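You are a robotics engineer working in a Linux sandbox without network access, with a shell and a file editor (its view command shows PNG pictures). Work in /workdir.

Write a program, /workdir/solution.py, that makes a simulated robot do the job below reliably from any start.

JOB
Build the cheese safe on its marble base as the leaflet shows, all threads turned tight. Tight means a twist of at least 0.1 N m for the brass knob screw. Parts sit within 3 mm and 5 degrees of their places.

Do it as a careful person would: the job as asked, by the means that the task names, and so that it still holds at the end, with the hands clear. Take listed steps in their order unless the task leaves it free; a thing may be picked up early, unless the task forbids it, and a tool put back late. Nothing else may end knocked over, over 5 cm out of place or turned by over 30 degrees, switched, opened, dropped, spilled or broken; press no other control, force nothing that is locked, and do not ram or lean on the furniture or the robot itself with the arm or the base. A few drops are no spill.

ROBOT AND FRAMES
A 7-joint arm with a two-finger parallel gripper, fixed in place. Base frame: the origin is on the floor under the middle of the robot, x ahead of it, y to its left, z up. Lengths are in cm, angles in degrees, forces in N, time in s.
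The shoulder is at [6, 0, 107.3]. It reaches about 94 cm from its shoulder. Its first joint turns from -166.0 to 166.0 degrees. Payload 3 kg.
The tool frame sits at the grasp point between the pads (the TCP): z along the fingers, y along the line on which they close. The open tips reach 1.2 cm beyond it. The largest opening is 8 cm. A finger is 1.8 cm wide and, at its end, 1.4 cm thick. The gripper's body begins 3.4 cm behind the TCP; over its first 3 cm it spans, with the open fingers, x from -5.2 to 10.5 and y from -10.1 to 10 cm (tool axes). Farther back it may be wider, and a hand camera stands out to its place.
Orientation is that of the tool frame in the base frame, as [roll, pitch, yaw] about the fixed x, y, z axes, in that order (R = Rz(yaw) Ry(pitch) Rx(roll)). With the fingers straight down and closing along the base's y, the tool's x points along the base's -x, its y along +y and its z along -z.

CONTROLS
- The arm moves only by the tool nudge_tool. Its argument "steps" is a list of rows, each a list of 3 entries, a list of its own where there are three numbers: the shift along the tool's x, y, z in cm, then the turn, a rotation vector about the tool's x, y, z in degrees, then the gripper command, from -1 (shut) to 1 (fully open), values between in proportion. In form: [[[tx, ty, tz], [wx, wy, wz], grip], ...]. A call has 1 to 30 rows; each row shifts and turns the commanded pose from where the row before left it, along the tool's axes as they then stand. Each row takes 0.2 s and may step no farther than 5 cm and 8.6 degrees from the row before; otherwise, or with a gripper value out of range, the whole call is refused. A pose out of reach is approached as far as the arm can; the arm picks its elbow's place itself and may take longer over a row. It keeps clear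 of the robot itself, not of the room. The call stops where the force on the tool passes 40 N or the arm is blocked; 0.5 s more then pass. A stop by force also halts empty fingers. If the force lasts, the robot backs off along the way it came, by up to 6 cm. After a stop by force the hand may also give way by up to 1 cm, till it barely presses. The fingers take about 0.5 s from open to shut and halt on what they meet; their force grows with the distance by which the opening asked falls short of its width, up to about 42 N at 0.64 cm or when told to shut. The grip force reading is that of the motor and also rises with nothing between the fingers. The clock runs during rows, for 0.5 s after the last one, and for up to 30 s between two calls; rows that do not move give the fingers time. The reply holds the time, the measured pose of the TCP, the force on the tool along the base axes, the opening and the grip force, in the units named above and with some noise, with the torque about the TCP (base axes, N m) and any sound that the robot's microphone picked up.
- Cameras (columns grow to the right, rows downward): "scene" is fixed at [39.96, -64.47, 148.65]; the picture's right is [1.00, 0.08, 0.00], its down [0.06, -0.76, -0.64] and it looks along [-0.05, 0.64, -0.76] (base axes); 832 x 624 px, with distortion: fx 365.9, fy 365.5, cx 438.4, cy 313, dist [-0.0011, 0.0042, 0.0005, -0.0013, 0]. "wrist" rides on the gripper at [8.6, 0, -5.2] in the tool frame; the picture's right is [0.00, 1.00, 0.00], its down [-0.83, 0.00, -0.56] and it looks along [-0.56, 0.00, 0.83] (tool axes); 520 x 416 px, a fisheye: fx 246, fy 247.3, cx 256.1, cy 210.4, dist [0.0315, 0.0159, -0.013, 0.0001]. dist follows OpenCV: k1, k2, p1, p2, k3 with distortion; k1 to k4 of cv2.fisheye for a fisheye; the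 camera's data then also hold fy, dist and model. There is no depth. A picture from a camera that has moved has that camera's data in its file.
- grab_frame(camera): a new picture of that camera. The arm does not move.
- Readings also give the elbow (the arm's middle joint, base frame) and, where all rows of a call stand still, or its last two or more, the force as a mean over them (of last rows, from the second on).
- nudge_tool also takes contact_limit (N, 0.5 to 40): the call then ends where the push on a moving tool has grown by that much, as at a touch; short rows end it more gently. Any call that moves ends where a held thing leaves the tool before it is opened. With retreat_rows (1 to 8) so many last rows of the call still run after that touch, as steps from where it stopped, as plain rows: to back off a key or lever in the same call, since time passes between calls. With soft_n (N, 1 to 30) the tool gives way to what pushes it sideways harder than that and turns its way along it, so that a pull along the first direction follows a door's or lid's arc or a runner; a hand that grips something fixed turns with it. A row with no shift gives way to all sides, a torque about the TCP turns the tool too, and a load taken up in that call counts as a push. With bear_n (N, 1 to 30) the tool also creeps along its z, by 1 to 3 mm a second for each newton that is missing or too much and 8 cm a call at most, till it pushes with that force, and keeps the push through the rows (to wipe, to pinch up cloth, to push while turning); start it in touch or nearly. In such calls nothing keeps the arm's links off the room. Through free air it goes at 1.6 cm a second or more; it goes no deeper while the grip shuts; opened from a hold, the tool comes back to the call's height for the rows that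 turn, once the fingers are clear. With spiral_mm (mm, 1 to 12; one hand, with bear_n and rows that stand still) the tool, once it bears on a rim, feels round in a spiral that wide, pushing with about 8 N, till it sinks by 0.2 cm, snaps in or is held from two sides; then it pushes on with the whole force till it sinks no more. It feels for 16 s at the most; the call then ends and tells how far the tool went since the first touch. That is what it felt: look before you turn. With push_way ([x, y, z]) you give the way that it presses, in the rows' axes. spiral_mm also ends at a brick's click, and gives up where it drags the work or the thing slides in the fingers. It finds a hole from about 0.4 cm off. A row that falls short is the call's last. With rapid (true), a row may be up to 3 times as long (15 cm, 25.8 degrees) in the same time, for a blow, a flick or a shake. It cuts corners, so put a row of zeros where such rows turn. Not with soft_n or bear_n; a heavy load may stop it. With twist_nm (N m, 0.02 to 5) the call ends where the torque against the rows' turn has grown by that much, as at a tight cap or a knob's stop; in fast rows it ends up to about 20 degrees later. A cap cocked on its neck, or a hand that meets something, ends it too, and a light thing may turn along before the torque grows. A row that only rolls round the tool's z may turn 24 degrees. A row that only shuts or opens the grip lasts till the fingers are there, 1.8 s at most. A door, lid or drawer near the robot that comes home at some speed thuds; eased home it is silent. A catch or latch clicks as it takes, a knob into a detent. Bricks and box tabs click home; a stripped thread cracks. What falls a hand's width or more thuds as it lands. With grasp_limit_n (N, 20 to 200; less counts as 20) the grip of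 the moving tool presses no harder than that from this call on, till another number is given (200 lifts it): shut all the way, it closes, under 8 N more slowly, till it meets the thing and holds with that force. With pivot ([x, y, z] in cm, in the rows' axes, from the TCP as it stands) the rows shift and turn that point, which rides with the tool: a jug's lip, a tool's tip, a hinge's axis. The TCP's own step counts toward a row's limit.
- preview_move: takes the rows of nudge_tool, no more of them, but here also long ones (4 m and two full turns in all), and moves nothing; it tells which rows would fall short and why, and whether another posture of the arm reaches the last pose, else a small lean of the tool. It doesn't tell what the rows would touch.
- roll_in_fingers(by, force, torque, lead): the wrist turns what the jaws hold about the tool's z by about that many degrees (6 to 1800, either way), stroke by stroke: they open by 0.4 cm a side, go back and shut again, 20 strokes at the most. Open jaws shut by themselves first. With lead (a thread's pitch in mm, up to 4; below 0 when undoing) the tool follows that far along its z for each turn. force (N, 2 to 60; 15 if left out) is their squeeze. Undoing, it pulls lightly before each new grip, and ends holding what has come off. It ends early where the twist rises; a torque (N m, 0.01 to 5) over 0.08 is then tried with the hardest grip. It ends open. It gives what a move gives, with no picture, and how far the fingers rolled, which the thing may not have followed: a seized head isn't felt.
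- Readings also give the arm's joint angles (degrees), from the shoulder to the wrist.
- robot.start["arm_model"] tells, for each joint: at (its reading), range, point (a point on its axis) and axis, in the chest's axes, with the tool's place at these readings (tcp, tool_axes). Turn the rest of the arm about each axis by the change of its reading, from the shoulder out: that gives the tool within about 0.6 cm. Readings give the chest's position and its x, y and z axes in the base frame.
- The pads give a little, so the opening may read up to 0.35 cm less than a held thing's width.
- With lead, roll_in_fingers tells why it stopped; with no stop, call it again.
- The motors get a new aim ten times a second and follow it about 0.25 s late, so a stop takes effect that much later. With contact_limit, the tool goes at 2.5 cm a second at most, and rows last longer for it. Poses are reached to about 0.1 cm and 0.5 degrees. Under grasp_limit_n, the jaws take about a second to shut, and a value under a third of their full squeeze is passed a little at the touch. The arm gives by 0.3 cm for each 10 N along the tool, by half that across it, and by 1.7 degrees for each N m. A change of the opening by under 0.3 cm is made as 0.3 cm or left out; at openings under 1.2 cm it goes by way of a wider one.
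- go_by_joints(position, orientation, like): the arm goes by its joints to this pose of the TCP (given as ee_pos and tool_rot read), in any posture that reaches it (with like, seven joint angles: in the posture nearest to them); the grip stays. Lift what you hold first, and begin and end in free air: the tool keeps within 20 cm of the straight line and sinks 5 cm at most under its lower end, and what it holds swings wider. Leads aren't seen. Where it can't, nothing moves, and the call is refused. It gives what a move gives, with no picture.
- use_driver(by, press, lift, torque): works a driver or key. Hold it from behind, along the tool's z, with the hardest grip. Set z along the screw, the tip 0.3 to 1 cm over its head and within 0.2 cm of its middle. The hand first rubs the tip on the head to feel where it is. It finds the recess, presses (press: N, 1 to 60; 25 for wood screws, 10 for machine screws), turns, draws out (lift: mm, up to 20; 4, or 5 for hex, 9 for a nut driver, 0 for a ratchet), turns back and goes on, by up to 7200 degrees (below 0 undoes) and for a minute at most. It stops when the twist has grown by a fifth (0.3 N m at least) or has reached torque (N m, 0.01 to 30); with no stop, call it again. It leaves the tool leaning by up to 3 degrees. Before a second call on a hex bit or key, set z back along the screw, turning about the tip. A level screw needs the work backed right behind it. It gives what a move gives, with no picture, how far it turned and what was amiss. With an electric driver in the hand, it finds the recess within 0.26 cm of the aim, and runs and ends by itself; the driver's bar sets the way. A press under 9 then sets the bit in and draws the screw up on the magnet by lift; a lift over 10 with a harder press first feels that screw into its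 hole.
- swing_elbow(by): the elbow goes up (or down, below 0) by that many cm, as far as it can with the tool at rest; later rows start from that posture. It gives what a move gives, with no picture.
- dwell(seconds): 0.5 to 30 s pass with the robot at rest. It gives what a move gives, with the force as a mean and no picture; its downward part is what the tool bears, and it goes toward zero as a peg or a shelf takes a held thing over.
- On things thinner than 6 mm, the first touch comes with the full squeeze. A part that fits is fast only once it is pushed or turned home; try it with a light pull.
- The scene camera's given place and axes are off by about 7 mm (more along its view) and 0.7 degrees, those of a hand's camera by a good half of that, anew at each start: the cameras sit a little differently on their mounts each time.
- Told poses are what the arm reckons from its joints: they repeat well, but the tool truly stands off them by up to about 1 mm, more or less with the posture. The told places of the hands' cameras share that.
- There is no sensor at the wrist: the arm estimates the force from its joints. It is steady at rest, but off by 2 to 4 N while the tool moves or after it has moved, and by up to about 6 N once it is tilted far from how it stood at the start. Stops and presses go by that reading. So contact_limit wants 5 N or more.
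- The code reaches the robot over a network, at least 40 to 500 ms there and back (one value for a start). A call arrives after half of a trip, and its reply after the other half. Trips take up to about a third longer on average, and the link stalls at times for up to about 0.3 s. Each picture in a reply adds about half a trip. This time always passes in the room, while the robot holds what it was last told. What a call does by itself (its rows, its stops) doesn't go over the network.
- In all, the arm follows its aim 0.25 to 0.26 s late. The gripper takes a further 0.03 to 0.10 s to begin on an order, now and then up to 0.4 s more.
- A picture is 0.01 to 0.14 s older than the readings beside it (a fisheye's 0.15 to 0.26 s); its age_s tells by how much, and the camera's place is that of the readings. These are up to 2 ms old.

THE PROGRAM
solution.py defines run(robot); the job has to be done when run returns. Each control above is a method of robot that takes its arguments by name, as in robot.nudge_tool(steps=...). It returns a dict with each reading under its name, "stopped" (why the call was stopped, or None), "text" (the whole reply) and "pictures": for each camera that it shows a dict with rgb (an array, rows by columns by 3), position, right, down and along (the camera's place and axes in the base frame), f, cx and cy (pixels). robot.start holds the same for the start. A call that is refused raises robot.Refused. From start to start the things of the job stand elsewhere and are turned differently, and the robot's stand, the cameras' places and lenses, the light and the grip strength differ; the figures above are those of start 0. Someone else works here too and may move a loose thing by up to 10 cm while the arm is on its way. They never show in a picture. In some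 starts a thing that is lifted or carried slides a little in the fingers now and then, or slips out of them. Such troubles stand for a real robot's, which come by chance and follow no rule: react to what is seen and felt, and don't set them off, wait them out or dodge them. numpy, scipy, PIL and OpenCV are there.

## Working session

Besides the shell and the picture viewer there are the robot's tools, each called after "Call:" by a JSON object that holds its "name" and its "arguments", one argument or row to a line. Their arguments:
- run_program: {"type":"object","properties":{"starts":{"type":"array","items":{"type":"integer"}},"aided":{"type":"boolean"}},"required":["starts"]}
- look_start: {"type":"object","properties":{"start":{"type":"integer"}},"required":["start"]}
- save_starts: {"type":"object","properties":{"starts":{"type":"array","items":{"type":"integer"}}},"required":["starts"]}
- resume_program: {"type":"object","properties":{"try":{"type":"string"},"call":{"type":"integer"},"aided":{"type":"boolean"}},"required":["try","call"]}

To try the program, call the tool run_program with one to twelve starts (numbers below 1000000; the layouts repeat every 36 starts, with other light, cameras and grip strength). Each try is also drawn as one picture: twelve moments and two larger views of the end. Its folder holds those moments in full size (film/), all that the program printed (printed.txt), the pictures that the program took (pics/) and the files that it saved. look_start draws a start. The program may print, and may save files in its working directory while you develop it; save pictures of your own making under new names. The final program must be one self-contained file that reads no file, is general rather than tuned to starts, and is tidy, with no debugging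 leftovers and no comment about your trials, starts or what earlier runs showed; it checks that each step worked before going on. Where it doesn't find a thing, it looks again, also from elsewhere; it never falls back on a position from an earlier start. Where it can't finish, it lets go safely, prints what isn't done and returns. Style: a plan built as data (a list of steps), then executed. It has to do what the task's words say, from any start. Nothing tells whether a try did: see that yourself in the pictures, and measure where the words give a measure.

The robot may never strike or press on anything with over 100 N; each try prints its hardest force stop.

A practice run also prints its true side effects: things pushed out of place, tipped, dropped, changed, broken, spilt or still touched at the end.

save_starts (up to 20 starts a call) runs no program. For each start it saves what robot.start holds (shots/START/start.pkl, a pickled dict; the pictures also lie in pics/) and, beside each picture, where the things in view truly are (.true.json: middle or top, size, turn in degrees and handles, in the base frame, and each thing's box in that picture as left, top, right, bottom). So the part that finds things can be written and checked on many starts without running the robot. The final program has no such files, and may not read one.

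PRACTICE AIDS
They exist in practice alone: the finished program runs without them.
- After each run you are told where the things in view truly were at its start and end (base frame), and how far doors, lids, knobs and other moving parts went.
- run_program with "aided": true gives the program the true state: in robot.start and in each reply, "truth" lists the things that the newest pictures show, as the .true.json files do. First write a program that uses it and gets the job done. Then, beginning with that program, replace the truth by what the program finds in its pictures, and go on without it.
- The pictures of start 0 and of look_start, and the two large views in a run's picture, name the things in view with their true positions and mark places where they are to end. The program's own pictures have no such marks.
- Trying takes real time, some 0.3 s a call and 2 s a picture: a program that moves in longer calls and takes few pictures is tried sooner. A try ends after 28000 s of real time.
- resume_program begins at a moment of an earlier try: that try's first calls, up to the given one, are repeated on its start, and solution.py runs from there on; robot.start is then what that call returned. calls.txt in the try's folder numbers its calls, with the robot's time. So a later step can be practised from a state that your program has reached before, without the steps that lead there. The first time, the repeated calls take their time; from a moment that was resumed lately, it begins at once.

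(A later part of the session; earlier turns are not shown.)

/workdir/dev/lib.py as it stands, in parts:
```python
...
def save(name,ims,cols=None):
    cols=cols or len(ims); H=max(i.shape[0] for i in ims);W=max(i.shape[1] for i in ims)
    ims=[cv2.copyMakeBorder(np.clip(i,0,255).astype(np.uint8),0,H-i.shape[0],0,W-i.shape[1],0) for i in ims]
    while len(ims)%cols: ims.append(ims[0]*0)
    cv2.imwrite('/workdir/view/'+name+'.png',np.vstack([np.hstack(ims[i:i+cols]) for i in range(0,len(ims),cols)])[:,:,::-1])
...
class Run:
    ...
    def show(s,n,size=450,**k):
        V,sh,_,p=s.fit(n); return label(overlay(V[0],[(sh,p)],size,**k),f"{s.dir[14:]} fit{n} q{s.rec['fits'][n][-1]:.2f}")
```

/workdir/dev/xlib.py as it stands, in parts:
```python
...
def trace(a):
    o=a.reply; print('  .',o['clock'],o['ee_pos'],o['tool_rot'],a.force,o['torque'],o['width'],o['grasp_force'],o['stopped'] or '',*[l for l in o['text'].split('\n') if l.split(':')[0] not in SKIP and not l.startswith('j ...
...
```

Call:
{"name": "run_program", "arguments": {
  "starts": [0,2,4,5,6,8,9,12],
  "aided": true
}}

```text
start 0: the program ran to its end; ended at 1290 s after 432 calls; force stops 0; side effects: none; picture: runs/025_start0/film.png
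truly, at the start (base frame, cm): marble base middle [62.0, -5.5, 82.1], turned -95.0 degrees; beech spacer sleeve middle [49.3, -22.2, 76.1], turned 12.0 degrees; round cheese shelf middle [57.6, 13.0, 75.1], turned -101.0 degrees; grooved post middle [50.9, 30.3, 80.8], turned -84.0 degrees; grooved post middle [51.6, 24.3, 80.8], turned -84.0 degrees; grooved post middle [57.5, 25.0, 80.8], turned -84.0 degrees; grooved post middle [56.8, 30.9, 80.8], turned -84.0 degrees; gauze panel middle [62.0, -25.8, 79.7], turned -90.0 degrees; gauze panel middle [66.0, -25.7, 79.7], turned -90.0 degrees; gauze panel middle [70.0, -25.7, 79.7], turned -90.0 degrees; gauze panel middle [74.0, -25.7, 79.7], turned -90.0 degrees; green safe roof middle [75.4, 20.2, 75.4], turned 2.0 degrees; white china knob middle [82.7, -12.4, 75.0], turned 5.0 degrees; brass knob screw middle [63.7, -38.8, 78.0], turned -125.0 degrees; post holder middle [54.2, 27.6, 75.1], turned -84.0 degrees
truly, at the end (base frame, cm): marble base middle [62.0, -5.5, 82.1], turned -95.0 degrees; round cheese shelf middle [62.0, -5.5, 81.5], turned -172.0 degrees; grooved post middle [54.5, -11.9, 80.8], turned -5.0 degrees; grooved post middle [68.4, -13.1, 80.8], turned 85.0 degrees; gauze panel middle [61.4, -12.5, 81.1], turned -5.0 degrees; green safe roof middle [62.1, -5.5, 87.6], turned -5.0 degrees; white china knob middle [62.1, -5.5, 90.0], turned 28.0 degrees; cross screwdriver middle [68.5, -42.0, 84.8], turned 142.0 degrees; screwdriver holder middle [66.1, -40.5, 76.2], turned -125.0 degrees; panel holder middle [68.0, -25.7, 75.3], turned -90.0 degrees; leaflet middle [103.1, -17.8, 87.3], turned -97.0 degrees
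The cheese safe is built.

start 2: the program ran to its end; ended at 1055 s after 430 calls; force stops 0; side effects: none; picture: runs/025_start2/film.png
truly, at the start (base frame, cm): marble base middle [46.0, 51.3, 82.1], turned -137.0 degrees; beech spacer sleeve middle [32.7, 32.9, 76.1], turned -39.0 degrees; round cheese shelf middle [20.6, 58.2, 75.1], turned -69.0 degrees; grooved post middle [5.0, 67.6, 80.8], turned -37.0 degrees; grooved post middle [9.8, 64.0, 80.8], turned -37.0 degrees; grooved post middle [13.4, 68.8, 80.8], turned -37.0 degrees; grooved post middle [8.7, 72.4, 80.8], turned -37.0 degrees; gauze panel middle [56.3, 32.6, 79.7], turned -43.0 degrees; gauze panel middle [59.0, 35.5, 79.7], turned -43.0 degrees; gauze panel middle [61.8, 38.4, 79.7], turned -43.0 degrees; gauze panel middle [64.5, 41.3, 79.7], turned -43.0 degrees; green safe roof middle [34.2, 72.3, 75.4], turned -46.0 degrees; white china knob middle [68.9, 49.1, 75.0], turned -135.0 degrees; panel holder middle [60.4, 37.0, 75.3], turned -43.0 degrees; cross screwdriver middle [74.9, 27.1, 84.8], turned -152.0 degrees; screwdriver holder middle [72.6, 25.6, 76.2], turned -58.0 degrees
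truly, at the end (base frame, cm): marble base middle [46.0, 51.3, 82.1], turned -137.0 degrees; grooved post middle [36.1, 51.6, 80.8], turned -46.0 degrees; grooved post middle [46.3, 61.2, 80.8], turned -137.0 degrees; grooved post middle [45.7, 41.4, 80.8], turned 43.0 degrees; grooved post middle [55.9, 51.0, 80.8], turned 133.0 degrees; gauze panel middle [41.2, 56.5, 81.1], turned 43.0 degrees; gauze panel middle [40.9, 46.5, 81.1], turned 133.0 degrees; gauze panel middle [50.8, 46.2, 81.1], turned 43.0 degrees; gauze panel middle [51.1, 56.2, 81.1], turned 133.0 degrees; green safe roof middle [46.1, 51.3, 87.6], turned -46.0 degrees; white china knob middle [46.1, 51.3, 90.0], turned -1.0 degrees; brass knob screw middle [68.7, 22.9, 78.9], turned -62.0 degrees; screwdriver holder middle [72.6, 25.6, 76.2], turned -58.0 degrees; cross screwdriver middle [75.0, 27.1, 84.8], turned -152.0 degrees; panel holder middle [60.4, 37.0, 75.3], turned -43.0 degrees
set the screw into the knob: the base is not under the screw
set the screw into the knob: the block is not under the screw
set the screw into the knob: the fingers missed the screw

start 4: the program ran to its end; ended at 2556 s after 550 calls; force stops 0; side effects: cs driver is still touched; picture: runs/025_start4/film.png
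truly, at the start (base frame, cm): marble base middle [48.5, 50.1, 82.1], turned -44.0 degrees; beech spacer sleeve middle [59.1, 30.8, 76.1], turned -25.0 degrees; round cheese shelf middle [30.1, 56.0, 75.1], turned -49.0 degrees; grooved post middle [15.1, 65.3, 80.8], turned -40.0 degrees; grooved post middle [19.7, 61.4, 80.8], turned -40.0 degrees; grooved post middle [23.5, 66.0, 80.8], turned -40.0 degrees; grooved post middle [19.0, 69.8, 80.8], turned -40.0 degrees; gauze panel middle [65.0, 38.2, 79.7], turned -40.0 degrees; gauze panel middle [67.6, 41.3, 79.7], turned -40.0 degrees; gauze panel middle [70.2, 44.3, 79.7], turned -40.0 degrees; gauze panel middle [72.7, 47.4, 79.7], turned -40.0 degrees; green safe roof middle [35.3, 82.5, 75.4], turned 155.0 degrees; white china knob middle [81.4, 30.6, 75.0], turned 166.0 degrees; brass knob screw middle [65.1, 16.7, 78.0], turned -39.0 degrees; post holder middle [19.3, 65.6, 75.1], turned -40.0 degrees
truly, at the end (base frame, cm): marble base middle [48.5, 51.3, 82.1], turned -17.0 degrees; green safe roof middle [48.5, 51.3, 87.6], turned 73.0 degrees; white china knob middle [48.6, 51.3, 90.0], turned 80.0 degrees; brass knob screw middle [52.4, 53.1, 87.8], turned 1.0 degrees; cross screwdriver middle [48.1, 51.4, 101.3], turned 141.0 degrees; panel holder middle [67.2, 41.6, 75.3], turned -40.0 degrees; leaflet middle [81.0, 64.5, 87.3], turned -47.0 degrees
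set the screw into the knob: it slipped out of the fingers
tighten the screw: the screw did not come tight
tighten the screw: the screw did not come tight
tighten the screw: the screw did not come tight

start 5: the program ran to its end; ended at 1279 s after 505 calls; force stops 0; side effects: cs tool holder is still touched; cs screw is still touched; picture: runs/025_start5/film.png
truly, at the start (base frame, cm): marble base middle [46.7, 45.5, 82.1], turned -50.0 degrees; beech spacer sleeve middle [40.2, 31.0, 76.1], turned -106.0 degrees; round cheese shelf middle [26.6, 50.1, 75.1], turned -46.0 degrees; grooved post middle [18.1, 66.7, 80.8], turned -48.0 degrees; grooved post middle [22.1, 62.2, 80.8], turned -48.0 degrees; grooved post middle [26.6, 66.3, 80.8], turned -48.0 degrees; grooved post middle [22.5, 70.7, 80.8], turned -48.0 degrees; gauze panel middle [59.9, 31.3, 79.7], turned -46.0 degrees; gauze panel middle [62.7, 34.1, 79.7], turned -46.0 degrees; gauze panel middle [65.6, 36.9, 79.7], turned -46.0 degrees; gauze panel middle [68.5, 39.6, 79.7], turned -46.0 degrees; green safe roof middle [38.1, 77.9, 75.4], turned 60.0 degrees; white china knob middle [57.4, 15.5, 75.0], turned 36.0 degrees; cross screwdriver middle [72.5, 22.1, 84.8], turned -112.0 degrees; screwdriver holder middle [71.7, 19.4, 76.2], turned -18.0 degrees; panel holder middle [64.2, 35.5, 75.3], turned -46.0 degrees
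truly, at the end (base frame, cm): marble base middle [46.7, 45.5, 82.1], turned -50.0 degrees; beech spacer sleeve middle [46.7, 45.5, 78.3], turned -96.0 degrees; round cheese shelf middle [46.7, 45.5, 81.5], turned -66.0 degrees; grooved post middle [36.9, 46.3, 80.8], turned -50.0 degrees; grooved post middle [47.6, 55.3, 80.8], turned -140.0 degrees; grooved post middle [45.9, 35.6, 80.8], turned 40.0 degrees; grooved post middle [56.6, 44.6, 80.8], turned 130.0 degrees; gauze panel middle [42.3, 50.9, 81.1], turned 40.0 degrees; gauze panel middle [51.3, 40.1, 81.1], turned 40.0 degrees; gauze panel middle [52.2, 49.9, 81.1], turned 130.0 degrees; green safe roof middle [46.7, 45.5, 87.6], turned -140.0 degrees; white china knob middle [46.7, 45.5, 90.0], turned 76.0 degrees; brass knob screw middle [71.4, 18.2, 79.2], turned -15.0 degrees; screwdriver holder middle [71.8, 19.5, 76.2], turned -18.0 degrees; cross screwdriver middle [72.7, 22.1, 84.8], turned -123.0 degrees; panel holder middle [64.2, 35.5, 75.3], turned -46.0 degrees
set the screw into the knob: the screw does not go in
set the screw into the knob: the screw does not go in
set the screw into the knob: the block is not under the screw

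start 6: the program ran to its end; ended at 991 s after 391 calls; force stops 0; side effects: none; picture: runs/025_start6/film.png
truly, at the start (base frame, cm): marble base middle [39.6, 39.6, 82.1], turned -45.0 degrees; beech spacer sleeve middle [61.7, 34.9, 76.1], turned 30.0 degrees; round cheese shelf middle [19.8, 46.4, 75.1], turned 147.0 degrees; grooved post middle [6.8, 60.4, 80.8], turned -61.0 degrees; grooved post middle [9.8, 55.2, 80.8], turned -61.0 degrees; grooved post middle [15.0, 58.1, 80.8], turned -61.0 degrees; grooved post middle [12.1, 63.3, 80.8], turned -61.0 degrees; gauze panel middle [48.4, 21.6, 79.7], turned -43.0 degrees; gauze panel middle [51.2, 24.5, 79.7], turned -43.0 degrees; gauze panel middle [53.9, 27.4, 79.7], turned -43.0 degrees; gauze panel middle [56.6, 30.3, 79.7], turned -43.0 degrees; green safe roof middle [32.2, 72.2, 75.4], turned 39.0 degrees; white china knob middle [44.0, 12.1, 75.0], turned -91.0 degrees; brass knob screw middle [59.6, 12.6, 78.0], turned -40.0 degrees; post holder middle [10.9, 59.2, 75.1], turned -61.0 degrees; panel holder middle [52.5, 26.0, 75.3], turned -43.0 degrees
truly, at the end (base frame, cm): marble base middle [39.6, 39.6, 82.1], turned -45.0 degrees; grooved post middle [29.7, 39.6, 80.8], turned -45.0 degrees; green safe roof middle [39.7, 39.6, 87.6], turned 45.0 degrees; white china knob middle [43.4, 18.6, 75.0], turned 103.0 degrees; brass knob screw middle [59.6, 12.6, 78.0], turned -40.0 degrees; cross screwdriver middle [63.3, 17.0, 84.8], turned -134.0 degrees; panel holder middle [52.5, 26.0, 75.3], turned -43.0 degrees; screwdriver holder middle [61.5, 14.9, 76.2], turned -40.0 degrees
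put on the knob: it slipped out of the fingers
put on the knob: the knob was not found again
put on the knob: the knob was not found again

start 8: the program ran to its end; ended at 570 s after 218 calls; force stops 0; side effects: none; picture: runs/025_start8/film.png
truly, at the start (base frame, cm): marble base middle [50.2, 36.1, 82.1], turned -45.0 degrees; beech spacer sleeve middle [47.8, 21.0, 76.1], turned -168.0 degrees; round cheese shelf middle [29.5, 41.1, 75.1], turned -37.0 degrees; grooved post middle [15.2, 54.2, 80.8], turned -56.0 degrees; grooved post middle [18.6, 49.2, 80.8], turned -56.0 degrees; grooved post middle [23.5, 52.6, 80.8], turned -56.0 degrees; grooved post middle [20.2, 57.5, 80.8], turned -56.0 degrees; gauze panel middle [64.2, 21.7, 79.7], turned -41.0 degrees; gauze panel middle [66.8, 24.7, 79.7], turned -41.0 degrees; gauze panel middle [69.4, 27.8, 79.7], turned -41.0 degrees; gauze panel middle [72.0, 30.8, 79.7], turned -41.0 degrees; green safe roof middle [41.9, 60.3, 75.4], turned 130.0 degrees; white china knob middle [56.1, 16.3, 75.0], turned -102.0 degrees; post holder middle [19.4, 53.4, 75.1], turned -56.0 degrees
truly, at the end (base frame, cm): marble base middle [50.2, 36.1, 82.1], turned -45.0 degrees; round cheese shelf middle [50.2, 36.1, 81.5], turned -52.0 degrees; grooved post middle [40.3, 36.1, 80.8], turned -45.0 degrees; grooved post middle [50.2, 46.0, 80.8], turned -135.0 degrees; grooved post middle [50.2, 26.2, 80.8], turned 45.0 degrees; grooved post middle [8.1, 57.4, 75.1], turned -36.0 degrees; gauze panel middle [64.2, 21.7, 79.7], turned -41.0 degrees; gauze panel middle [66.8, 24.7, 79.7], turned -41.0 degrees; gauze panel middle [69.4, 27.8, 79.7], turned -41.0 degrees; gauze panel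 middle [72.0, 30.8, 79.7], turned -41.0 degrees; green safe roof middle [41.9, 60.3, 75.4], turned 130.0 degrees; white china knob middle [56.1, 16.3, 75.0], turned -102.0 degrees; post holder middle [19.4, 53.4, 75.1], turned -56.0 degrees
set post 4: the arm was stopped (stopped in row 16: the force on the tool changed by as much as was asked; the commanded pose now lies on the row's line, as far along as the tool got)
set post 4: it slipped out of the fingers
set post 4: the stand could not be measured

start 9: the program ran to its end; ended at 1227 s after 405 calls; force stops 0; side effects: none; picture: runs/025_start9/film.png
truly, at the start (base frame, cm): marble base middle [49.4, 35.8, 82.1], turned -49.0 degrees; beech spacer sleeve middle [80.4, 21.1, 76.1], turned -31.0 degrees; round cheese shelf middle [31.3, 42.7, 75.1], turned -45.0 degrees; grooved post middle [17.5, 54.5, 80.8], turned -39.0 degrees; grooved post middle [22.2, 50.7, 80.8], turned -39.0 degrees; grooved post middle [26.0, 55.4, 80.8], turned -39.0 degrees; grooved post middle [21.3, 59.1, 80.8], turned -39.0 degrees; gauze panel middle [62.1, 20.8, 79.7], turned -45.0 degrees; gauze panel middle [65.0, 23.6, 79.7], turned -45.0 degrees; gauze panel middle [67.8, 26.4, 79.7], turned -45.0 degrees; gauze panel middle [70.6, 29.2, 79.7], turned -45.0 degrees; green safe roof middle [39.8, 62.7, 75.4], turned -137.0 degrees; white china knob middle [62.5, 43.0, 75.0], turned 72.0 degrees; brass knob screw middle [70.8, 2.9, 78.0], turned -44.0 degrees; post holder middle [21.8, 54.9, 75.1], turned -39.0 degrees
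truly, at the end (base frame, cm): marble base middle [49.4, 35.8, 82.1], turned -49.0 degrees; beech spacer sleeve middle [49.4, 35.8, 78.3], turned -173.0 degrees; round cheese shelf middle [49.4, 35.9, 81.5], turned -88.0 degrees; grooved post middle [39.5, 36.6, 80.8], turned -49.0 degrees; grooved post middle [50.1, 45.7, 80.8], turned -140.0 degrees; grooved post middle [48.6, 26.0, 80.8], turned 41.0 degrees; grooved post middle [59.2, 35.1, 80.8], turned 131.0 degrees; gauze panel middle [53.9, 30.5, 81.1], turned 41.0 degrees; gauze panel middle [54.6, 40.4, 81.1], turned 131.0 degrees; green safe roof middle [49.4, 35.8, 87.6], turned -140.0 degrees; white china knob middle [49.3, 35.8, 90.0], turned -100.0 degrees; brass knob screw middle [49.4, 35.8, 90.5], turned -169.0 degrees; cross screwdriver middle [74.9, 7.1, 84.8], turned -144.0 degrees; screwdriver holder middle [72.8, 5.1, 76.2], turned -44.0 degrees; panel holder middle [66.4, 25.0, 75.3], turned -45.0 degrees
The cheese safe is built.

start 12: the program ran to its end; ended at 1144 s after 441 calls; force stops 2, the hardest at 56 N; side effects: cs driver is still touched; picture: runs/025_start12/film.png
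truly, at the start (base frame, cm): marble base middle [44.5, 50.3, 82.1], turned -51.0 degrees; beech spacer sleeve middle [36.2, 37.9, 76.1], turned -70.0 degrees; round cheese shelf middle [20.7, 59.1, 75.1], turned 18.0 degrees; grooved post middle [6.6, 70.6, 80.8], turned -44.0 degrees; grooved post middle [10.9, 66.4, 80.8], turned -44.0 degrees; grooved post middle [15.1, 70.7, 80.8], turned -44.0 degrees; grooved post middle [10.8, 74.9, 80.8], turned -44.0 degrees; gauze panel middle [57.0, 34.2, 79.7], turned -46.0 degrees; gauze panel middle [59.9, 36.9, 79.7], turned -46.0 degrees; gauze panel middle [62.7, 39.7, 79.7], turned -46.0 degrees; gauze panel middle [65.6, 42.5, 79.7], turned -46.0 degrees; green safe roof middle [33.2, 77.7, 75.4], turned 58.0 degrees; white china knob middle [48.8, 26.4, 75.0], turned 114.0 degrees; brass knob screw middle [60.3, 18.3, 78.0], turned -63.0 degrees; post holder middle [10.9, 70.6, 75.1], turned -44.0 degrees
truly, at the end (base frame, cm): marble base middle [44.5, 50.3, 82.1], turned -51.0 degrees; green safe roof middle [44.5, 50.4, 87.6], turned 39.0 degrees; white china knob middle [44.5, 50.4, 90.0], turned 152.0 degrees; brass knob screw middle [44.5, 50.3, 90.5], turned -49.0 degrees; cross screwdriver middle [46.0, 50.5, 101.3], turned -149.0 degrees; leaflet middle [71.7, 61.9, 87.3], turned -40.0 degrees; panel holder middle [61.3, 38.3, 75.3], turned -46.0 degrees
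slide the shelf over the rod: it slipped out of the fingers
tighten the screw: the arm was stopped (stopped in row 3: the force on the tool changed by as much as was asked; the commanded pose now lies on the row's line, as far along as the tool got)
tighten the screw: the arm was stopped (stopped in row 6: the force on the tool passed its limit at 42 N (the readings are from after the stop); the commanded pose is now the measured one)
tighten the screw: the arm was stopped (stopped in row 6: the force on the tool passed its limit at 56 N (the readings are from after the stop); the commanded pose is now the measured one)
```

```bash
cd /workdir; sort -k4 -n /tmp/mem.log | tail -1; python3 dev/sum.py 025 | cut -c1-175
```

```text
20:26:43 Mem:            3984        1517        2308          13         380        2467
== 025_start0 last: put the screwdriver back 419 stuck {'set post 1': 1}
    [put on the roof] down roof (0.0, 0.0) 0.6
    [put on the roof] fit119 held roof q0.91 n124 [-0.04, -0.01, -0.01, -0.01, 0.49, -4.79]  T [ 0.04 0.02 -0.04] -0 tilt 0
    [put on the roof] down roof (0.0, 0.0) 2.72
    [set the screw into the knob] fit132 held screw q0.86 n35 [-0.06, 0.07, 0.08, 0.27, -2.85, 0.1]  T [-0.17 -0. 0.07] -1 tilt 2
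    ...
    [tighten the screw] driven 475.0 it turns freely and follows no thread 0.39
    [tighten the screw] call 413: the bit has left its recess turned: 272.0
    [tighten the screw] driven 272.0 the bit has left its recess -0.11
    [tighten the screw] driven 26.0 the twist has grown -0.05
== 025_start12 last: tighten the screw 419 stuck {'set post 2': 1, 'put on the roof': 2}
    [slide the shelf over the rod] call 74: stopped in row 6: the held thing left the tool; the commanded pose is now the measured one
    [slide the shelf over the rod] TROUBLE slide the shelf over the rod it slipped out of the fingers
    [slide the shelf over the rod] find again shelf
    [slide the shelf over the rod] find shelf [(1.78, array([20.17, 59.12, 74.08]))]
    ...
    [tighten the screw] TROUBLE tighten the screw the arm was stopped (stopped in row 6: the force on the tool passed its limit at 42 N (the readings are from after the stop);
    [tighten the screw] call 440: stops so far: 1, the hardest at 42 N
    [tighten the screw] call 441: stopped in row 6: the force on the tool passed its limit at 56 N (the readings are from af stops so far: 2, the hardest at 56 N
    [tighten the screw] TROUBLE tighten the screw the arm was stopped (stopped in row 6: the force on the tool passed its limit at 56 N (the readings are from after the stop);
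== 025_start2 last: set the screw into the knob 356 stuck {'set post 2': 1, 'set post 3': 5, 'set the screw into the knob': 1}
    [set the screw into the knob] fit137 block q0.76 n55 [-0.13, 0.15, -0.01, 0.0, 0.0, 2.9]  T [-0.16 0.18 0.07] 4 tilt 0
    [set the screw into the knob] fit139 held screw q0.76 n34 [0.53, 0.54, -0.46, -2.09, 2.21, -0.0]  T [ 0.5 0.49 -0.49] 3 tilt 1
    [set the screw into the knob] TROUBLE set the screw into the knob the base is not under the screw
    [set the screw into the knob] fit142 block q0.76 n123 [0.14, -0.1, -0.0, 0.0, 0.0, -2.26]  T [-0.02 0.08 0.08] 1 tilt 0
    ...
    [set the screw into the knob] fit155 block q0.47 n64 [-0.0, -0.04, -0.04, 0.0, 0.0, 0.04]  T [0.08 0.11 0.04] 1 tilt 0
    [set the screw into the knob] TROUBLE set the screw into the knob the block is not under the screw
    [set the screw into the knob] fit160 screw q0.3 n20 [-0.01, 0.0, -0.03, 0.0, 0.0, 0.0]  T [ 1.39 1.14 -0.9 ] 5 tilt 77
    [set the screw into the knob] TROUBLE set the screw into the knob the fingers missed the screw
== 025_start4 last: tighten the screw 373 stuck {}
    [bring the panels within reach] draw rack [-1.95 -1.33 0. ] 1.5
    [bring the panels within reach] MOVED rack [68.9 42.8 75.3] -> [67.2 41.6 75.3] calls 190 191
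    grasp roof yaw 180.0 tilt 40.0 (0.98,)
    grasp knob yaw 140.0 tilt 24.0 (1.0,)
    ...
    [tighten the screw] fit201 base q0.77 n218 [0.03, 0.07, -0.01, 0.0, 0.0, -5.32]  T [-0.08 0.04 -0.02] 91 tilt 0
    [tighten the screw] call 549: turned: 442.0
    [tighten the screw] driven 442.0 None -2.36
    [tighten the screw] TROUBLE tighten the screw the screw did not come tight
== 025_start5 last: set the screw into the knob 351 stuck {'set post 3': 3, 'set post 4': 1, 'set the screw into the knob': 25}
    grasp roof yaw 170.0 tilt 20.0 (1.0,)
    [put on the roof] down roof (0.0, 0.0) 2.61
    [set the screw into the knob] fit156 held screw q0.92 n36 [0.34, 0.27, -0.48, -5.81, 6.9, -0.27]  T [ 0.81 0.61 -0.82] -0 tilt 4
    [set the screw into the knob] down screw (0.1, -0.1) 0.3
    ...
    [set the screw into the knob] fit200 held screw q0.69 n39 [-0.24, -0.8, 0.06, -8.63, 2.76, -0.18]  T [1.1 1.99 0.08] 1 tilt 74
    [set the screw into the knob] fit202 held screw q0.45 n31 [-0.02, -0.04, -0.04, -9.5, 3.11, -0.15]  T [1.15 2.04 0.47] 34 tilt 83
    [set the screw into the knob] fit204 held screw q0.85 n26 [-0.16, -0.43, 1.44, -7.61, 2.46, -0.12]  T [1.08 1.73 2.8 ] 61 tilt 93
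    [set the screw into the knob] TROUBLE set the screw into the knob the block is not under the screw
== 025_start6 last: put on the knob 312 stuck {'set post 2': 1}
    grasp sleeve yaw 80.0 tilt 36.0 (0.94,)
    [put on the knob] call 323: stopped in row 5: the held thing left the tool; the commanded pose is now the measured one
    [put on the knob] TROUBLE put on the knob it slipped out of the fingers
    [put on the knob] find again knob
    ...
    [put on the knob] fit133 knob q0.24 n352 [0.09, -0.0, 0.0, 0.0, 0.0, 0.0]  T [ 30.94 -36.35 -0. ] -103 tilt 180
    [put on the knob] fit134 knob q0.39 n352 [0.1, 0.17, 0.0, 0.0, 0.0, 0.0]  T [11.2 44.32 -0. ] -103 tilt 180
    [put on the knob] find knob []
    [put on the knob] TROUBLE put on the knob the knob was not found again
== 025_start8 last: set post 4 173 stuck {'set post 1': 1}
    [slide the sleeve over the rod] MOVED sleeve [47.8 21. 76.1] -> [41.3 21.6 76.1] calls 45 46
    [slide the sleeve over the rod] fit17 sleeve q0.34 n89 [-0.46, 1.59, 0.01, 0.0, 0.0, -1.5]  T [ 6.03 0.95 -0.04] 164 tilt 0
    [slide the sleeve over the rod] fit18 sleeve q0.53 n89 [0.87, 1.54, -0.0, 0.0, 0.0, 0.0]  T [ 7.37 0.89 -0.05] 165 tilt 0
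    [slide the sleeve over the rod] find again sleeve
    ...
    [set post 4] fit93 stand q0.45 n694 [0.23, -0.21, 0.0, 0.0, 0.0, -0.14]  T [ 2.08 -3.11 0. ] 90 tilt 0
    [set post 4] fit94 stand q0.47 n717 [0.77, -0.76, 0.0, 0.0, 0.0, 0.43]  T [-1.13 1.59 0. ] 91 tilt 0
    [set post 4] find stand [(1.24, array([19.41, 53.35, 74. ]))]
    [set post 4] TROUBLE set post 4 the stand could not be measured
== 025_start9 last: put the screwdriver back 392 stuck {}
    [slide in panel 4] fit108 held panel q0.79 n75 [0.17, -0.17, -0.4, 0.67, 0.54, -0.07]  T [ 0.07 -0.11 -0.36] -0 tilt 0
    grasp knob yaw -160.0 tilt 0.0 (-0.11,)
    [tighten the screw] driven 109.0 the twist has grown -0.05
    [put the screwdriver back] fit145 driver q0.75 n83 [-0.18, -0.15, -0.04, -1.85, 2.23, -0.01]  T [ 0.34 0.33 -0.01] 99 tilt 85
```

```bash
cd /workdir; cat > dev/tr.sh <<'E'
#!/bin/bash
# tr.sh RUN 'step' [lines] : compact trace from a step on
grep -A${3:-40} "STEP $2" /workdir/runs/$1/trace.txt | grep -v "^   view" | sed -e 's/  */ /g' -e 's/stopped in row \([0-9]*\): the force on the tool changed.*/TOUCH\1/' -e 's/, /,/g' | cut -c1-${4:-150}
E
chmod +x dev/tr.sh; dev/tr.sh 025_start0 "set the screw" 82 140 | tail -68
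```

```text
grasp screw yaw 90.0 tilt 10.0 (0.32,)
 . 345 866.7 [61.27,-37.01,98.66] [-180.0,9.5,145.0] [-0.46,1.73,-0.81] 2.44 
 fit 129 block [87] q0.78 n144 [ 0.04 -0.01 -0.01 0. 0. 0.07] | [ 66.18 -40.52 74. ] -124.9 T [-0.02 0.08 0.05] 0 tilt 0
 . 347 875.0 [61.29,-37.02,81.93] [-180.0,9.5,145.0] [1.18,0.31,0.16] 2.44 
 fit 130 block [88] q0.87 n54 [-0.02 -0. -0.01 0. 0. 0.13] | [ 66.16 -40.52 74. ] -124.76 T [-0.04 0.08 0.05] 0 tilt 0
 . 349 876.4 [61.29,-37.02,81.93] [-180.0,9.5,145.0] [1.2,0.33,0.21] 2.44 
 . 350 879.1 [63.67,-38.8,80.36] [180.0,9.8,145.3] [0.34,1.73,-1.29] 2.44 
 . 351 881.7 [63.7,-38.8,79.86] [180.0,9.8,145.3] [-0.6,1.3,-0.6] 2.44 TOUCH9
 . 352 883.1 [63.72,-38.78,79.95] [180.0,9.8,145.3] [-0.46,1.64,-1.93] 2.44 
 . 353 884.6 [63.72,-38.78,79.96] [180.0,9.8,145.3] [-0.63,1.76,-1.56] 0.94 
width screw 0.94
 . 354 886.8 [63.67,-38.71,82.13] [180.0,9.8,145.3] [0.26,0.95,-0.73] 0.94 
 . 355 889.6 [61.21,-37.01,84.15] [180.0,9.8,145.3] [-0.16,0.78,-1.27] 0.94 
 . 356 895.3 [62.03,-5.37,99.94] [179.9,10.0,175.2] [-0.42,1.01,-1.84] 0.94 
 fit 131 base [89] q0.93 n261 [-0.01 -0.03 -0.06 0. 0. -0.07] | [62.06 -5.43 73.95] 85.34 T [ 0.06 0.07 -0.07] -180 tilt 0
 fit 132 held screw [89] q0.86 n35 [-0.06 0.07 0.08 0.27 -2.85 0.1 ] | [61.97 -5.3 97.27] -94.69 T [-0.17 -0. 0.07] -1 tilt 2
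 . 358 897.8 [62.22,-5.45,99.92] [-179.5,6.9,175.3] [-0.1,1.26,-2.49] 0.94 
 . 359 901.5 [62.24,-5.44,94.13] [-179.5,6.9,175.3] [-0.14,0.63,-0.21] 0.94 
 fit 133 held screw [90] q1.00 n35 [-0. 0. 0. 0.54 -0.02 0.07] | [62.04 -5.38 91.46] -94.62 T [-0.16 0.01 0.06] 0 tilt 3
 fit 134 base [90] q0.93 n201 [ 0.04 0.01 -0.05 0. 0. 0.05] | [62.1 -5.42 73.96] 85.39 T [ 0.1 0.08 -0.06] -180 tilt 0
 . 361 903.2 [62.22,-5.42,93.93] [-179.0,7.0,175.4] [0.05,0.89,-0.51] 0.94 
 . 362 905.9 [62.23,-5.41,93.07] [-179.0,7.0,175.4] [-0.4,0.15,-0.91] 0.94 
 . 363 907.0 [62.18,-5.45,92.84] [-179.0,7.1,175.4] [0.4,0.2,-0.1] 0.94 TOUCH2
down screw (0.0,0.0) 0.06
 . 364 908.5 [62.18,-5.45,92.84] [-179.0,7.1,175.4] [0.28,0.36,-0.53] 2.44 
 . 365 912.2 [62.21,-5.39,98.86] [-179.0,7.0,175.4] [-0.11,1.19,-0.83] 2.44 
 fit 135 screw [91] q0.45 n20 [ 0.03 -0. 0.07 0. 0. -0. ] | [62.13 -5.42 89.78] -94.61 T [ 0.13 0.08 -0.32] -1 tilt 0
STEP run the screw in call 366 cpu 48
 . 367 916.3 [62.23,-5.32,98.67] [-179.8,-0.1,-140.6] [0.5,1.73,-0.63] 2.44 
 fit 136 base [92] q0.89 n230 [-0.02 0.02 -0.05 0. 0. -0.07] | [62.08 -5.4 73.96] 85.32 T [ 0.08 0.1 -0.06] -180 tilt 0
 . 369 917.9 [62.23,-5.32,98.67] [-179.8,-0.1,-140.6] [0.49,1.75,-0.58] 2.15 
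 . 370 920.4 [62.13,-5.36,95.74] [-179.8,-0.1,-140.6] [-0.53,1.59,-0.82] 2.15 
 fit 137 base [93] q0.89 n211 [-0.02 -0.02 -0.06 0. 0. 0.1 ] | [62.06 -5.42 73.95] 85.42 T [ 0.06 0.08 -0.08] -180 tilt 0
 . 372 922.2 [62.13,-5.35,95.74] [-179.8,-0.1,-140.6] [-0.53,1.59,-0.8] 2.15 
 . 373 924.8 [62.03,-5.37,92.77] [-179.8,-0.1,-140.6] [0.11,0.72,0.21] 2.15 
 . 374 987.4 [62.05,-5.42,92.61] [179.8,0.0,-109.0] [0.25,0.57,-1.25] 1.72 fingers rolled: 688.0 strokes: 9
 . 375 1047.3 [62.01,-5.54,92.43] [179.8,0.5,-107.1] [0.01,0.2,-0.71] 1.64 fingers rolled: 597.0 strokes: 9
 . 376 1063.2 [62.04,-5.5,92.39] [179.9,-0.1,124.4] [0.41,0.63,-0.9] 1.73 the twist at the wrist rose to the torque asked for fingers rolled
 . 377 1064.4 [62.04,-5.5,92.39] [179.9,-0.1,124.4] [0.39,0.6,-0.91] 2.24 
 . 378 1067.4 [62.03,-5.51,96.4] [179.9,-0.1,124.4] [0.36,2.04,-0.7] 2.24 
 . 379 1068.8 [62.03,-5.51,96.4] [179.9,-0.1,124.4] [0.34,2.01,-0.67] 0.0 
 . 380 1073.3 [62.07,-5.44,94.14] [179.8,0.0,-140.4] [-0.22,1.64,-0.69] 0.0 
 . 381 1076.7 [62.05,-5.47,92.62] [179.8,0.0,-140.4] [0.1,0.7,0.6] 0.0 TOUCH14
 . 382 1078.8 [62.12,-5.47,94.62] [179.8,0.0,-140.4] [0.35,0.44,-1.12] 0.0 
screw top 0.41
STEP tighten the screw call 382 cpu 49
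 . 383 1080.4 [62.11,-5.48,94.61] [179.8,0.0,-140.4] [0.39,0.4,-1.15] 7.98 
 . 384 1085.7 [67.55,-43.84,98.69] [-179.9,-0.2,-125.1] [-0.66,0.85,-0.46] 7.98 
 fit 138 block [94] q0.80 n115 [ 0.02 -0.02 0. 0. 0. -0.02] | [ 66.18 -40.54 74.01] -124.79 T [-0.02 0.06 0.06] 0 tilt 0
 . 386 1090.9 [67.04,-41.14,98.7] [179.9,0.2,145.1] [-0.18,1.67,-0.2] 7.98 
 fit 139 block [95] q0.76 n120 [-0.02 0.01 -0. 0. 0. -0.11] | [ 66.16 -40.53 74. ] -124.9 T [-0.04 0.07 0.05] 0 tilt 0
 fit 140 driver [94,95] q0.75 n167 [ 0.04 -0. 0.01 0.55 0.67 0. ] | [ 68.66 -42.25 74.52] -124.9 T [ 0.28 -0.25 0.02] 94 tilt 86
 . 388 1092.7 [67.05,-41.13,98.7] [179.9,0.2,145.1] [-0.35,1.68,-0.42] 6.98 
grasp driver yaw 90.0 tilt 0.0 (1.0,)
 . 389 1095.0 [68.95,-42.46,98.68] [179.8,-0.5,145.1] [-0.83,0.7,-0.36] 6.98 
 fit 141 block [96] q0.82 n114 [ 0.02 0.01 -0. 0. 0. 0.07] | [ 66.17 -40.52 74.01] -124.83 T [-0.03 0.08 0.06] 0 tilt 0
 . 391 1097.4 [68.92,-42.47,96.73] [179.8,-0.4,145.1] [0.45,0.72,0.02] 6.98 
 fit 142 block [97] q0.83 n116 [-0.03 0.01 -0.01 0. 0. 0.01] | [ 66.15 -40.51 74. ] -124.81 T [-0.05 0.09 0.05] 0 tilt 0
 . 393 1099.1 [68.93,-42.47,96.73] [-179.9,-0.8,145.1] [-0.13,0.72,0.34] 4.98 
 . 394 1100.5 [68.93,-42.47,96.73] [-179.9,-0.8,145.1] [-0.26,0.68,0.38] 4.98 
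 . 395 1103.7 [68.92,-42.42,92.22] [-179.9,-0.8,145.1] [0.91,0.53,-0.35] 4.98 
 . 396 1105.2 [68.92,-42.42,92.22] [-179.9,-0.8,145.1] [0.97,0.64,-0.28] 3.15 
width driver 3.15
 . 397 1108.5 [68.91,-42.38,97.12] [-179.9,-0.8,145.1] [0.42,1.97,-1.92] 3.15 
 . 398 1114.4 [62.17,-5.43,111.37] [180.0,-0.1,-140.6] [-0.35,0.44,-1.77] 3.15 
 fit 143 base [98] q0.89 n218 [-0.03 -0. -0.02 0. 0. -0.1 ] | [62.04 -5.43 73.99] 85.32 T [ 0.04 0.07 -0.04] -180 tilt 0
 . 400 1116.8 [62.14,-5.43,109.68] [180.0,-0.1,-140.6] [-0.5,0.69,-1.21] 3.15 
 fit 144 held driver [99] q0.55 n80 [ 0. -0.01 0. 0. -0.04 -0. ] | [62.06 -5.48 91.98] -50.58 T [ 0.27 0.22 -0.02] 94 tilt 86
```

```bash
cd /workdir; dev/tr.sh 025_start2 "set the screw" 40 140;  dev/tr.sh 025_start5 "set the screw" 36 140 | tail -18
```

```text
STEP set the screw into the knob call 356 cpu 48
 . 357 886.6 [46.06,51.38,96.27] [-180.0,-14.6,-116.2] [-0.15,0.19,1.44] 2.42 
grasp screw yaw 90.0 tilt 10.0 (0.32,)
 . 358 894.1 [67.44,22.41,98.73] [179.9,10.0,-147.6] [0.4,0.84,-2.07] 2.42 
 fit 136 block [90] q0.76 n144 [ 0.03 -0.06 -0.01 0. 0. 0.13] | [72.56 25.63 74.02] -57.35 T [-0.04 0.03 0.07] 1 tilt 0
 . 360 902.3 [67.53,22.34,81.97] [179.9,10.0,-147.6] [0.24,0.77,-1.84] 2.42 
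 fit 137 block [91] q0.76 n55 [-0.13 0.15 -0.01 0. 0. 2.9 ] | [72.44 25.78 74.02] -54.45 T [-0.16 0.18 0.07] 4 tilt 0
 . 362 903.9 [67.53,22.34,81.97] [179.9,10.0,-147.6] [0.25,0.68,-1.83] 2.42 
 . 363 906.5 [69.97,24.0,80.49] [179.9,9.8,-144.6] [1.61,0.85,-0.29] 2.42 
 . 364 909.3 [70.01,24.0,79.86] [179.9,9.8,-144.6] [-0.3,0.3,-1.4] 2.42 TOUCH11
 . 365 910.8 [70.0,24.01,79.97] [179.9,9.8,-144.6] [0.34,0.72,-1.22] 2.42 
 . 366 912.2 [70.0,24.01,79.97] [179.9,9.8,-144.6] [0.43,0.77,-1.2] 0.93 
width screw 0.93
 . 367 914.4 [70.03,23.97,82.16] [179.9,9.8,-144.6] [-0.28,1.22,-2.49] 0.93 
 . 368 917.1 [67.6,22.23,84.15] [179.9,9.8,-144.6] [0.33,1.67,-1.95] 0.93 
 . 369 923.3 [46.03,51.32,99.91] [-179.9,9.7,-136.3] [-0.07,0.41,-2.11] 0.93 
 fit 138 base [92] q0.81 n261 [-0. 0. -0.04 0. 0. -0.01] | [46.05 51.36 73.99] 43.71 T [ 0.05 0.06 -0.03] -179 tilt 0
 fit 139 held screw [92] q0.76 n34 [ 0.53 0.54 -0.46 -2.09 2.21 -0. ] | [46.57 51.86 96.71] -46.22 T [ 0.5 0.49 -0.49] 3 tilt 1
 . 371 925.8 [45.33,50.68,100.37] [180.0,12.8,-136.4] [-0.16,0.99,-1.98] 0.93 
 . 372 929.4 [45.38,50.68,94.66] [180.0,12.8,-136.4] [-0.57,0.89,-1.01] 0.93 
 fit 140 held screw [93] q0.89 n35 [-0.03 0.01 -0. -0.04 0.08 0.01] | [46.01 51.35 91.5 ] -46.26 T [ 0.51 0.55 -0.5 ] 3 tilt 3
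 fit 141 base [93] q0.55 n274 [-0.09 -0.1 -0.02 0. 0. -0.32] | [45.96 51.27 74.01] 43.39 T [-0.04 -0.03 -0.01] -180 tilt 0
TROUBLE set the screw into the knob the base is not under the screw
 . 374 932.8 [45.36,50.68,97.61] [180.0,12.8,-136.4] [0.08,-0.45,-3.63] 0.93 
 . 375 935.3 [45.41,50.64,100.32] [180.0,12.8,-136.4] [-1.56,-0.19,-3.01] 0.93 
 . 376 940.0 [69.29,23.47,100.45] [-179.8,13.0,-144.4] [-0.71,0.84,-1.28] 0.93 
 fit 142 block [94] q0.76 n123 [ 0.14 -0.1 -0. 0. 0. -2.26] | [72.58 25.68 74.03] -56.71 T [-0.02 0.08 0.08] 1 tilt 0
 fit 143 held screw [94] q0.94 n34 [-0. -0.03 -0. -0.16 0.45 0.03] | [70.02 24.01 97.29] -54.28 T [ 0.62 0.42 -0.51] 3 tilt 3
 . 378 942.3 [69.28,23.5,100.46] [-179.7,13.7,-146.7] [-0.79,0.77,-1.08] 0.93 
 . 379 950.8 [69.33,23.41,82.21] [-179.7,13.7,-146.7] [-0.53,0.81,-1.19] 0.93 
 fit 144 held screw [95] q0.86 n35 [ 0.06 -0.02 0.01 0.3 -0.16 0.04] | [70.17 23.92 79.07] -56.55 T [ 0.67 0.42 -0.43] 2 tilt 4
 fit 145 block [95] q0.86 n42 [ 0.11 0.05 -0.01 0. 0. -0.04] | [72.69 25.73 74.02] -56.75 T [0.09 0.13 0.07] 1 tilt 0
 . 381 952.6 [69.39,23.53,81.97] [-179.4,13.3,-146.6] [0.52,0.68,-0.62] 0.93 
 . 382 955.0 [69.41,23.55,81.23] [-179.4,13.3,-146.6] [-0.22,-0.11,3.09] 0.93 
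 . 383 956.3 [69.41,23.61,81.22] [-179.3,13.7,-146.5] [-0.6,0.8,-0.7] 0.93 TOUCH3
 . 363 1004.5 [69.83,13.72,84.15] [-180.0,9.7,-108.0] [-1.86,1.26,-1.12] 0.97 
 . 364 1011.1 [46.64,45.52,99.93] [180.0,9.9,-140.1] [-0.06,0.08,0.7] 0.97 
 fit 138 base [91] q0.79 n263 [-0.01 -0.01 -0.04 0. 0. -0.06] | [46.7 45.57 73.96] 39.87 T [-0. 0.07 -0.06] 90 tilt 0
 fit 139 held screw [91] q0.88 n34 [ 0.06 0.05 0.01 0.4 -0.17 0.03] | [46.71 45.58 97.14] -50.07 T [ 0.01 0.07 -0.06] -0 tilt 0
 . 366 1013.6 [46.65,45.53,99.93] [-179.9,9.5,-140.1] [-0.17,0.07,0.65] 0.97 
 . 367 1017.5 [46.67,45.54,94.25] [-179.9,9.5,-140.1] [-1.92,-0.62,2.06] 0.97 
 fit 140 held screw [92] q0.74 n35 [ 0.29 0.22 -0.25 0.58 -0.75 -0.01] | [47.02 45.8 91.22] -50.05 T [ 0.31 0.29 -0.28] -0 tilt 0
 fit 141 base [92] q0.70 n237 [ 0.02 -0.03 0.01 0. 0. 0.25] | [46.72 45.54 74.01] 40.12 T [ 0.02 0.04 -0.01] 90 tilt 0
 . 369 1020.6 [46.37,45.3,94.32] [-179.8,8.7,-140.1] [-1.09,-0.06,0.53] 0.97 
 . 370 1022.8 [46.4,45.26,93.78] [-179.8,8.7,-140.1] [-1.5,-0.9,2.1] 0.97 TOUCH7
stuck screw (0.0,0.0) [ 0.04 -0.03 -0.26]
 . 371 1024.7 [46.42,45.25,94.55] [-179.8,8.7,-140.1] [-1.65,-0.25,-0.69] 0.97 
 fit 142 held screw [93] q0.83 n35 [-0.01 0.02 0. 0.37 0.4 0.08] | [46.73 45.49 91.51] -50.0 T [ 0.33 0.28 -0.29] -0 tilt 2
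 fit 143 base [93] q0.64 n253 [-0.01 -0.01 0.04 0. 0. 0.24] | [46.7 45.53 74.04] 40.36 T [0. 0.03 0.02] 90 tilt 0
 . 373 1027.6 [46.33,45.33,94.36] [-179.3,8.7,-139.5] [-1.64,-1.02,0.55] 0.97 
 . 374 1029.9 [46.39,45.38,93.78] [-179.3,8.7,-139.5] [-2.0,-0.6,2.4] 0.97 TOUCH7
stuck screw (0.0,0.0) [-0.05 0.05 -0.26]
 . 375 1031.8 [46.41,45.35,94.52] [-179.3,8.7,-139.5] [-1.96,0.14,0.19] 0.97 
```

```bash
cd /workdir; cat > /tmp/c.py <<'E'
exec(open('/workdir/dev/lib.py').read())
r=Run('025_start2'); ims=[r.show(n,480) for n in (137,141,139)]
r=Run('025_start5'); ims+=[r.show(143,480),r.show(140,480)]
r=Run('025_start0'); ims+=[r.show(144,480)]
save('a',ims,3)
E
python3 /tmp/c.py; dev/tr.sh 025_start12 "tighten" 50 140 | tail -22
```

```text
grasp driver yaw 90.0 tilt 0.0 (1.0,)
 . 426 1117.1 [66.05,21.19,98.77] [-179.9,-0.4,-152.8] [-2.62,0.36,1.82] 7.0 
 fit 149 block [105] q0.76 n114 [-0.08 -0.04 0. 0. 0. 0.1 ] | [63.02 19.67 74.08] -62.69 T [ 0.02 -0.03 0.13] 0 tilt 0
 . 428 1119.3 [65.99,21.16,96.73] [-179.9,-0.4,-152.8] [-0.21,-0.56,4.16] 7.0 
 fit 150 block [106] q0.72 n118 [-0.01 -0. 0. 0. 0. -0.01] | [63.01 19.67 74.08] -62.71 T [ 0.01 -0.03 0.13] 0 tilt 0
 . 430 1121.0 [65.99,21.16,96.73] [-179.9,-0.4,-152.8] [-0.24,-0.49,4.24] 5.0 
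 . 431 1122.4 [65.99,21.16,96.73] [-179.9,-0.4,-152.8] [-0.21,-0.49,4.25] 5.0 
 . 432 1125.4 [65.96,21.17,92.28] [-179.9,-0.4,-152.8] [0.68,-0.77,3.66] 5.0 
 . 433 1126.8 [65.96,21.17,92.28] [-179.8,-0.4,-152.8] [0.73,-0.88,3.73] 3.13 
width driver 3.13
 . 434 1130.0 [65.88,21.13,97.19] [-179.9,-0.4,-152.8] [1.26,0.74,-0.24] 2.41 
 . 435 1135.9 [44.46,50.64,111.36] [-179.9,-0.1,-82.2] [1.31,0.89,0.46] 2.41 
 fit 151 base [107] q0.92 n221 [ 0.01 -0.05 -0.03 0. 0. 0.12] | [44.5 50.44 74.05] 38.7 T [0. 0.14 0.03] 90 tilt 0
 . 437 1137.5 [44.47,50.59,111.12] [-179.8,-0.3,-82.2] [0.9,-0.1,2.8] 2.41 TOUCH3
TROUBLE tighten the screw the arm was stopped (TOUCH3
 . 438 1139.1 [44.38,50.63,111.11] [180.0,-0.1,-82.1] [0.78,0.65,1.85] 7.96 
 . 439 1140.9 [44.71,50.73,108.08] [-178.3,0.3,-98.2] [0.6,-0.1,5.3] 7.96 stopped in row 6: the force on the tool passed its limit at 42 N (
TROUBLE tighten the screw the arm was stopped (stopped in row 6: the force on the tool passed its limit at 42 N (the readings are from after
 . 440 1142.0 [44.71,50.72,108.09] [-178.5,0.3,-98.1] [0.56,0.11,4.72] 7.96 stops so far: 1,the hardest at 42 N
 . 441 1143.7 [45.06,50.82,107.98] [-177.3,1.6,-106.3] [-1.0,-0.6,4.8] 7.96 stopped in row 6: the force on the tool passed its limit at 56 N
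TROUBLE tighten the screw the arm was stopped (stopped in row 6: the force on the tool passed its limit at 56 N (the readings are from after
END cpu 60
```

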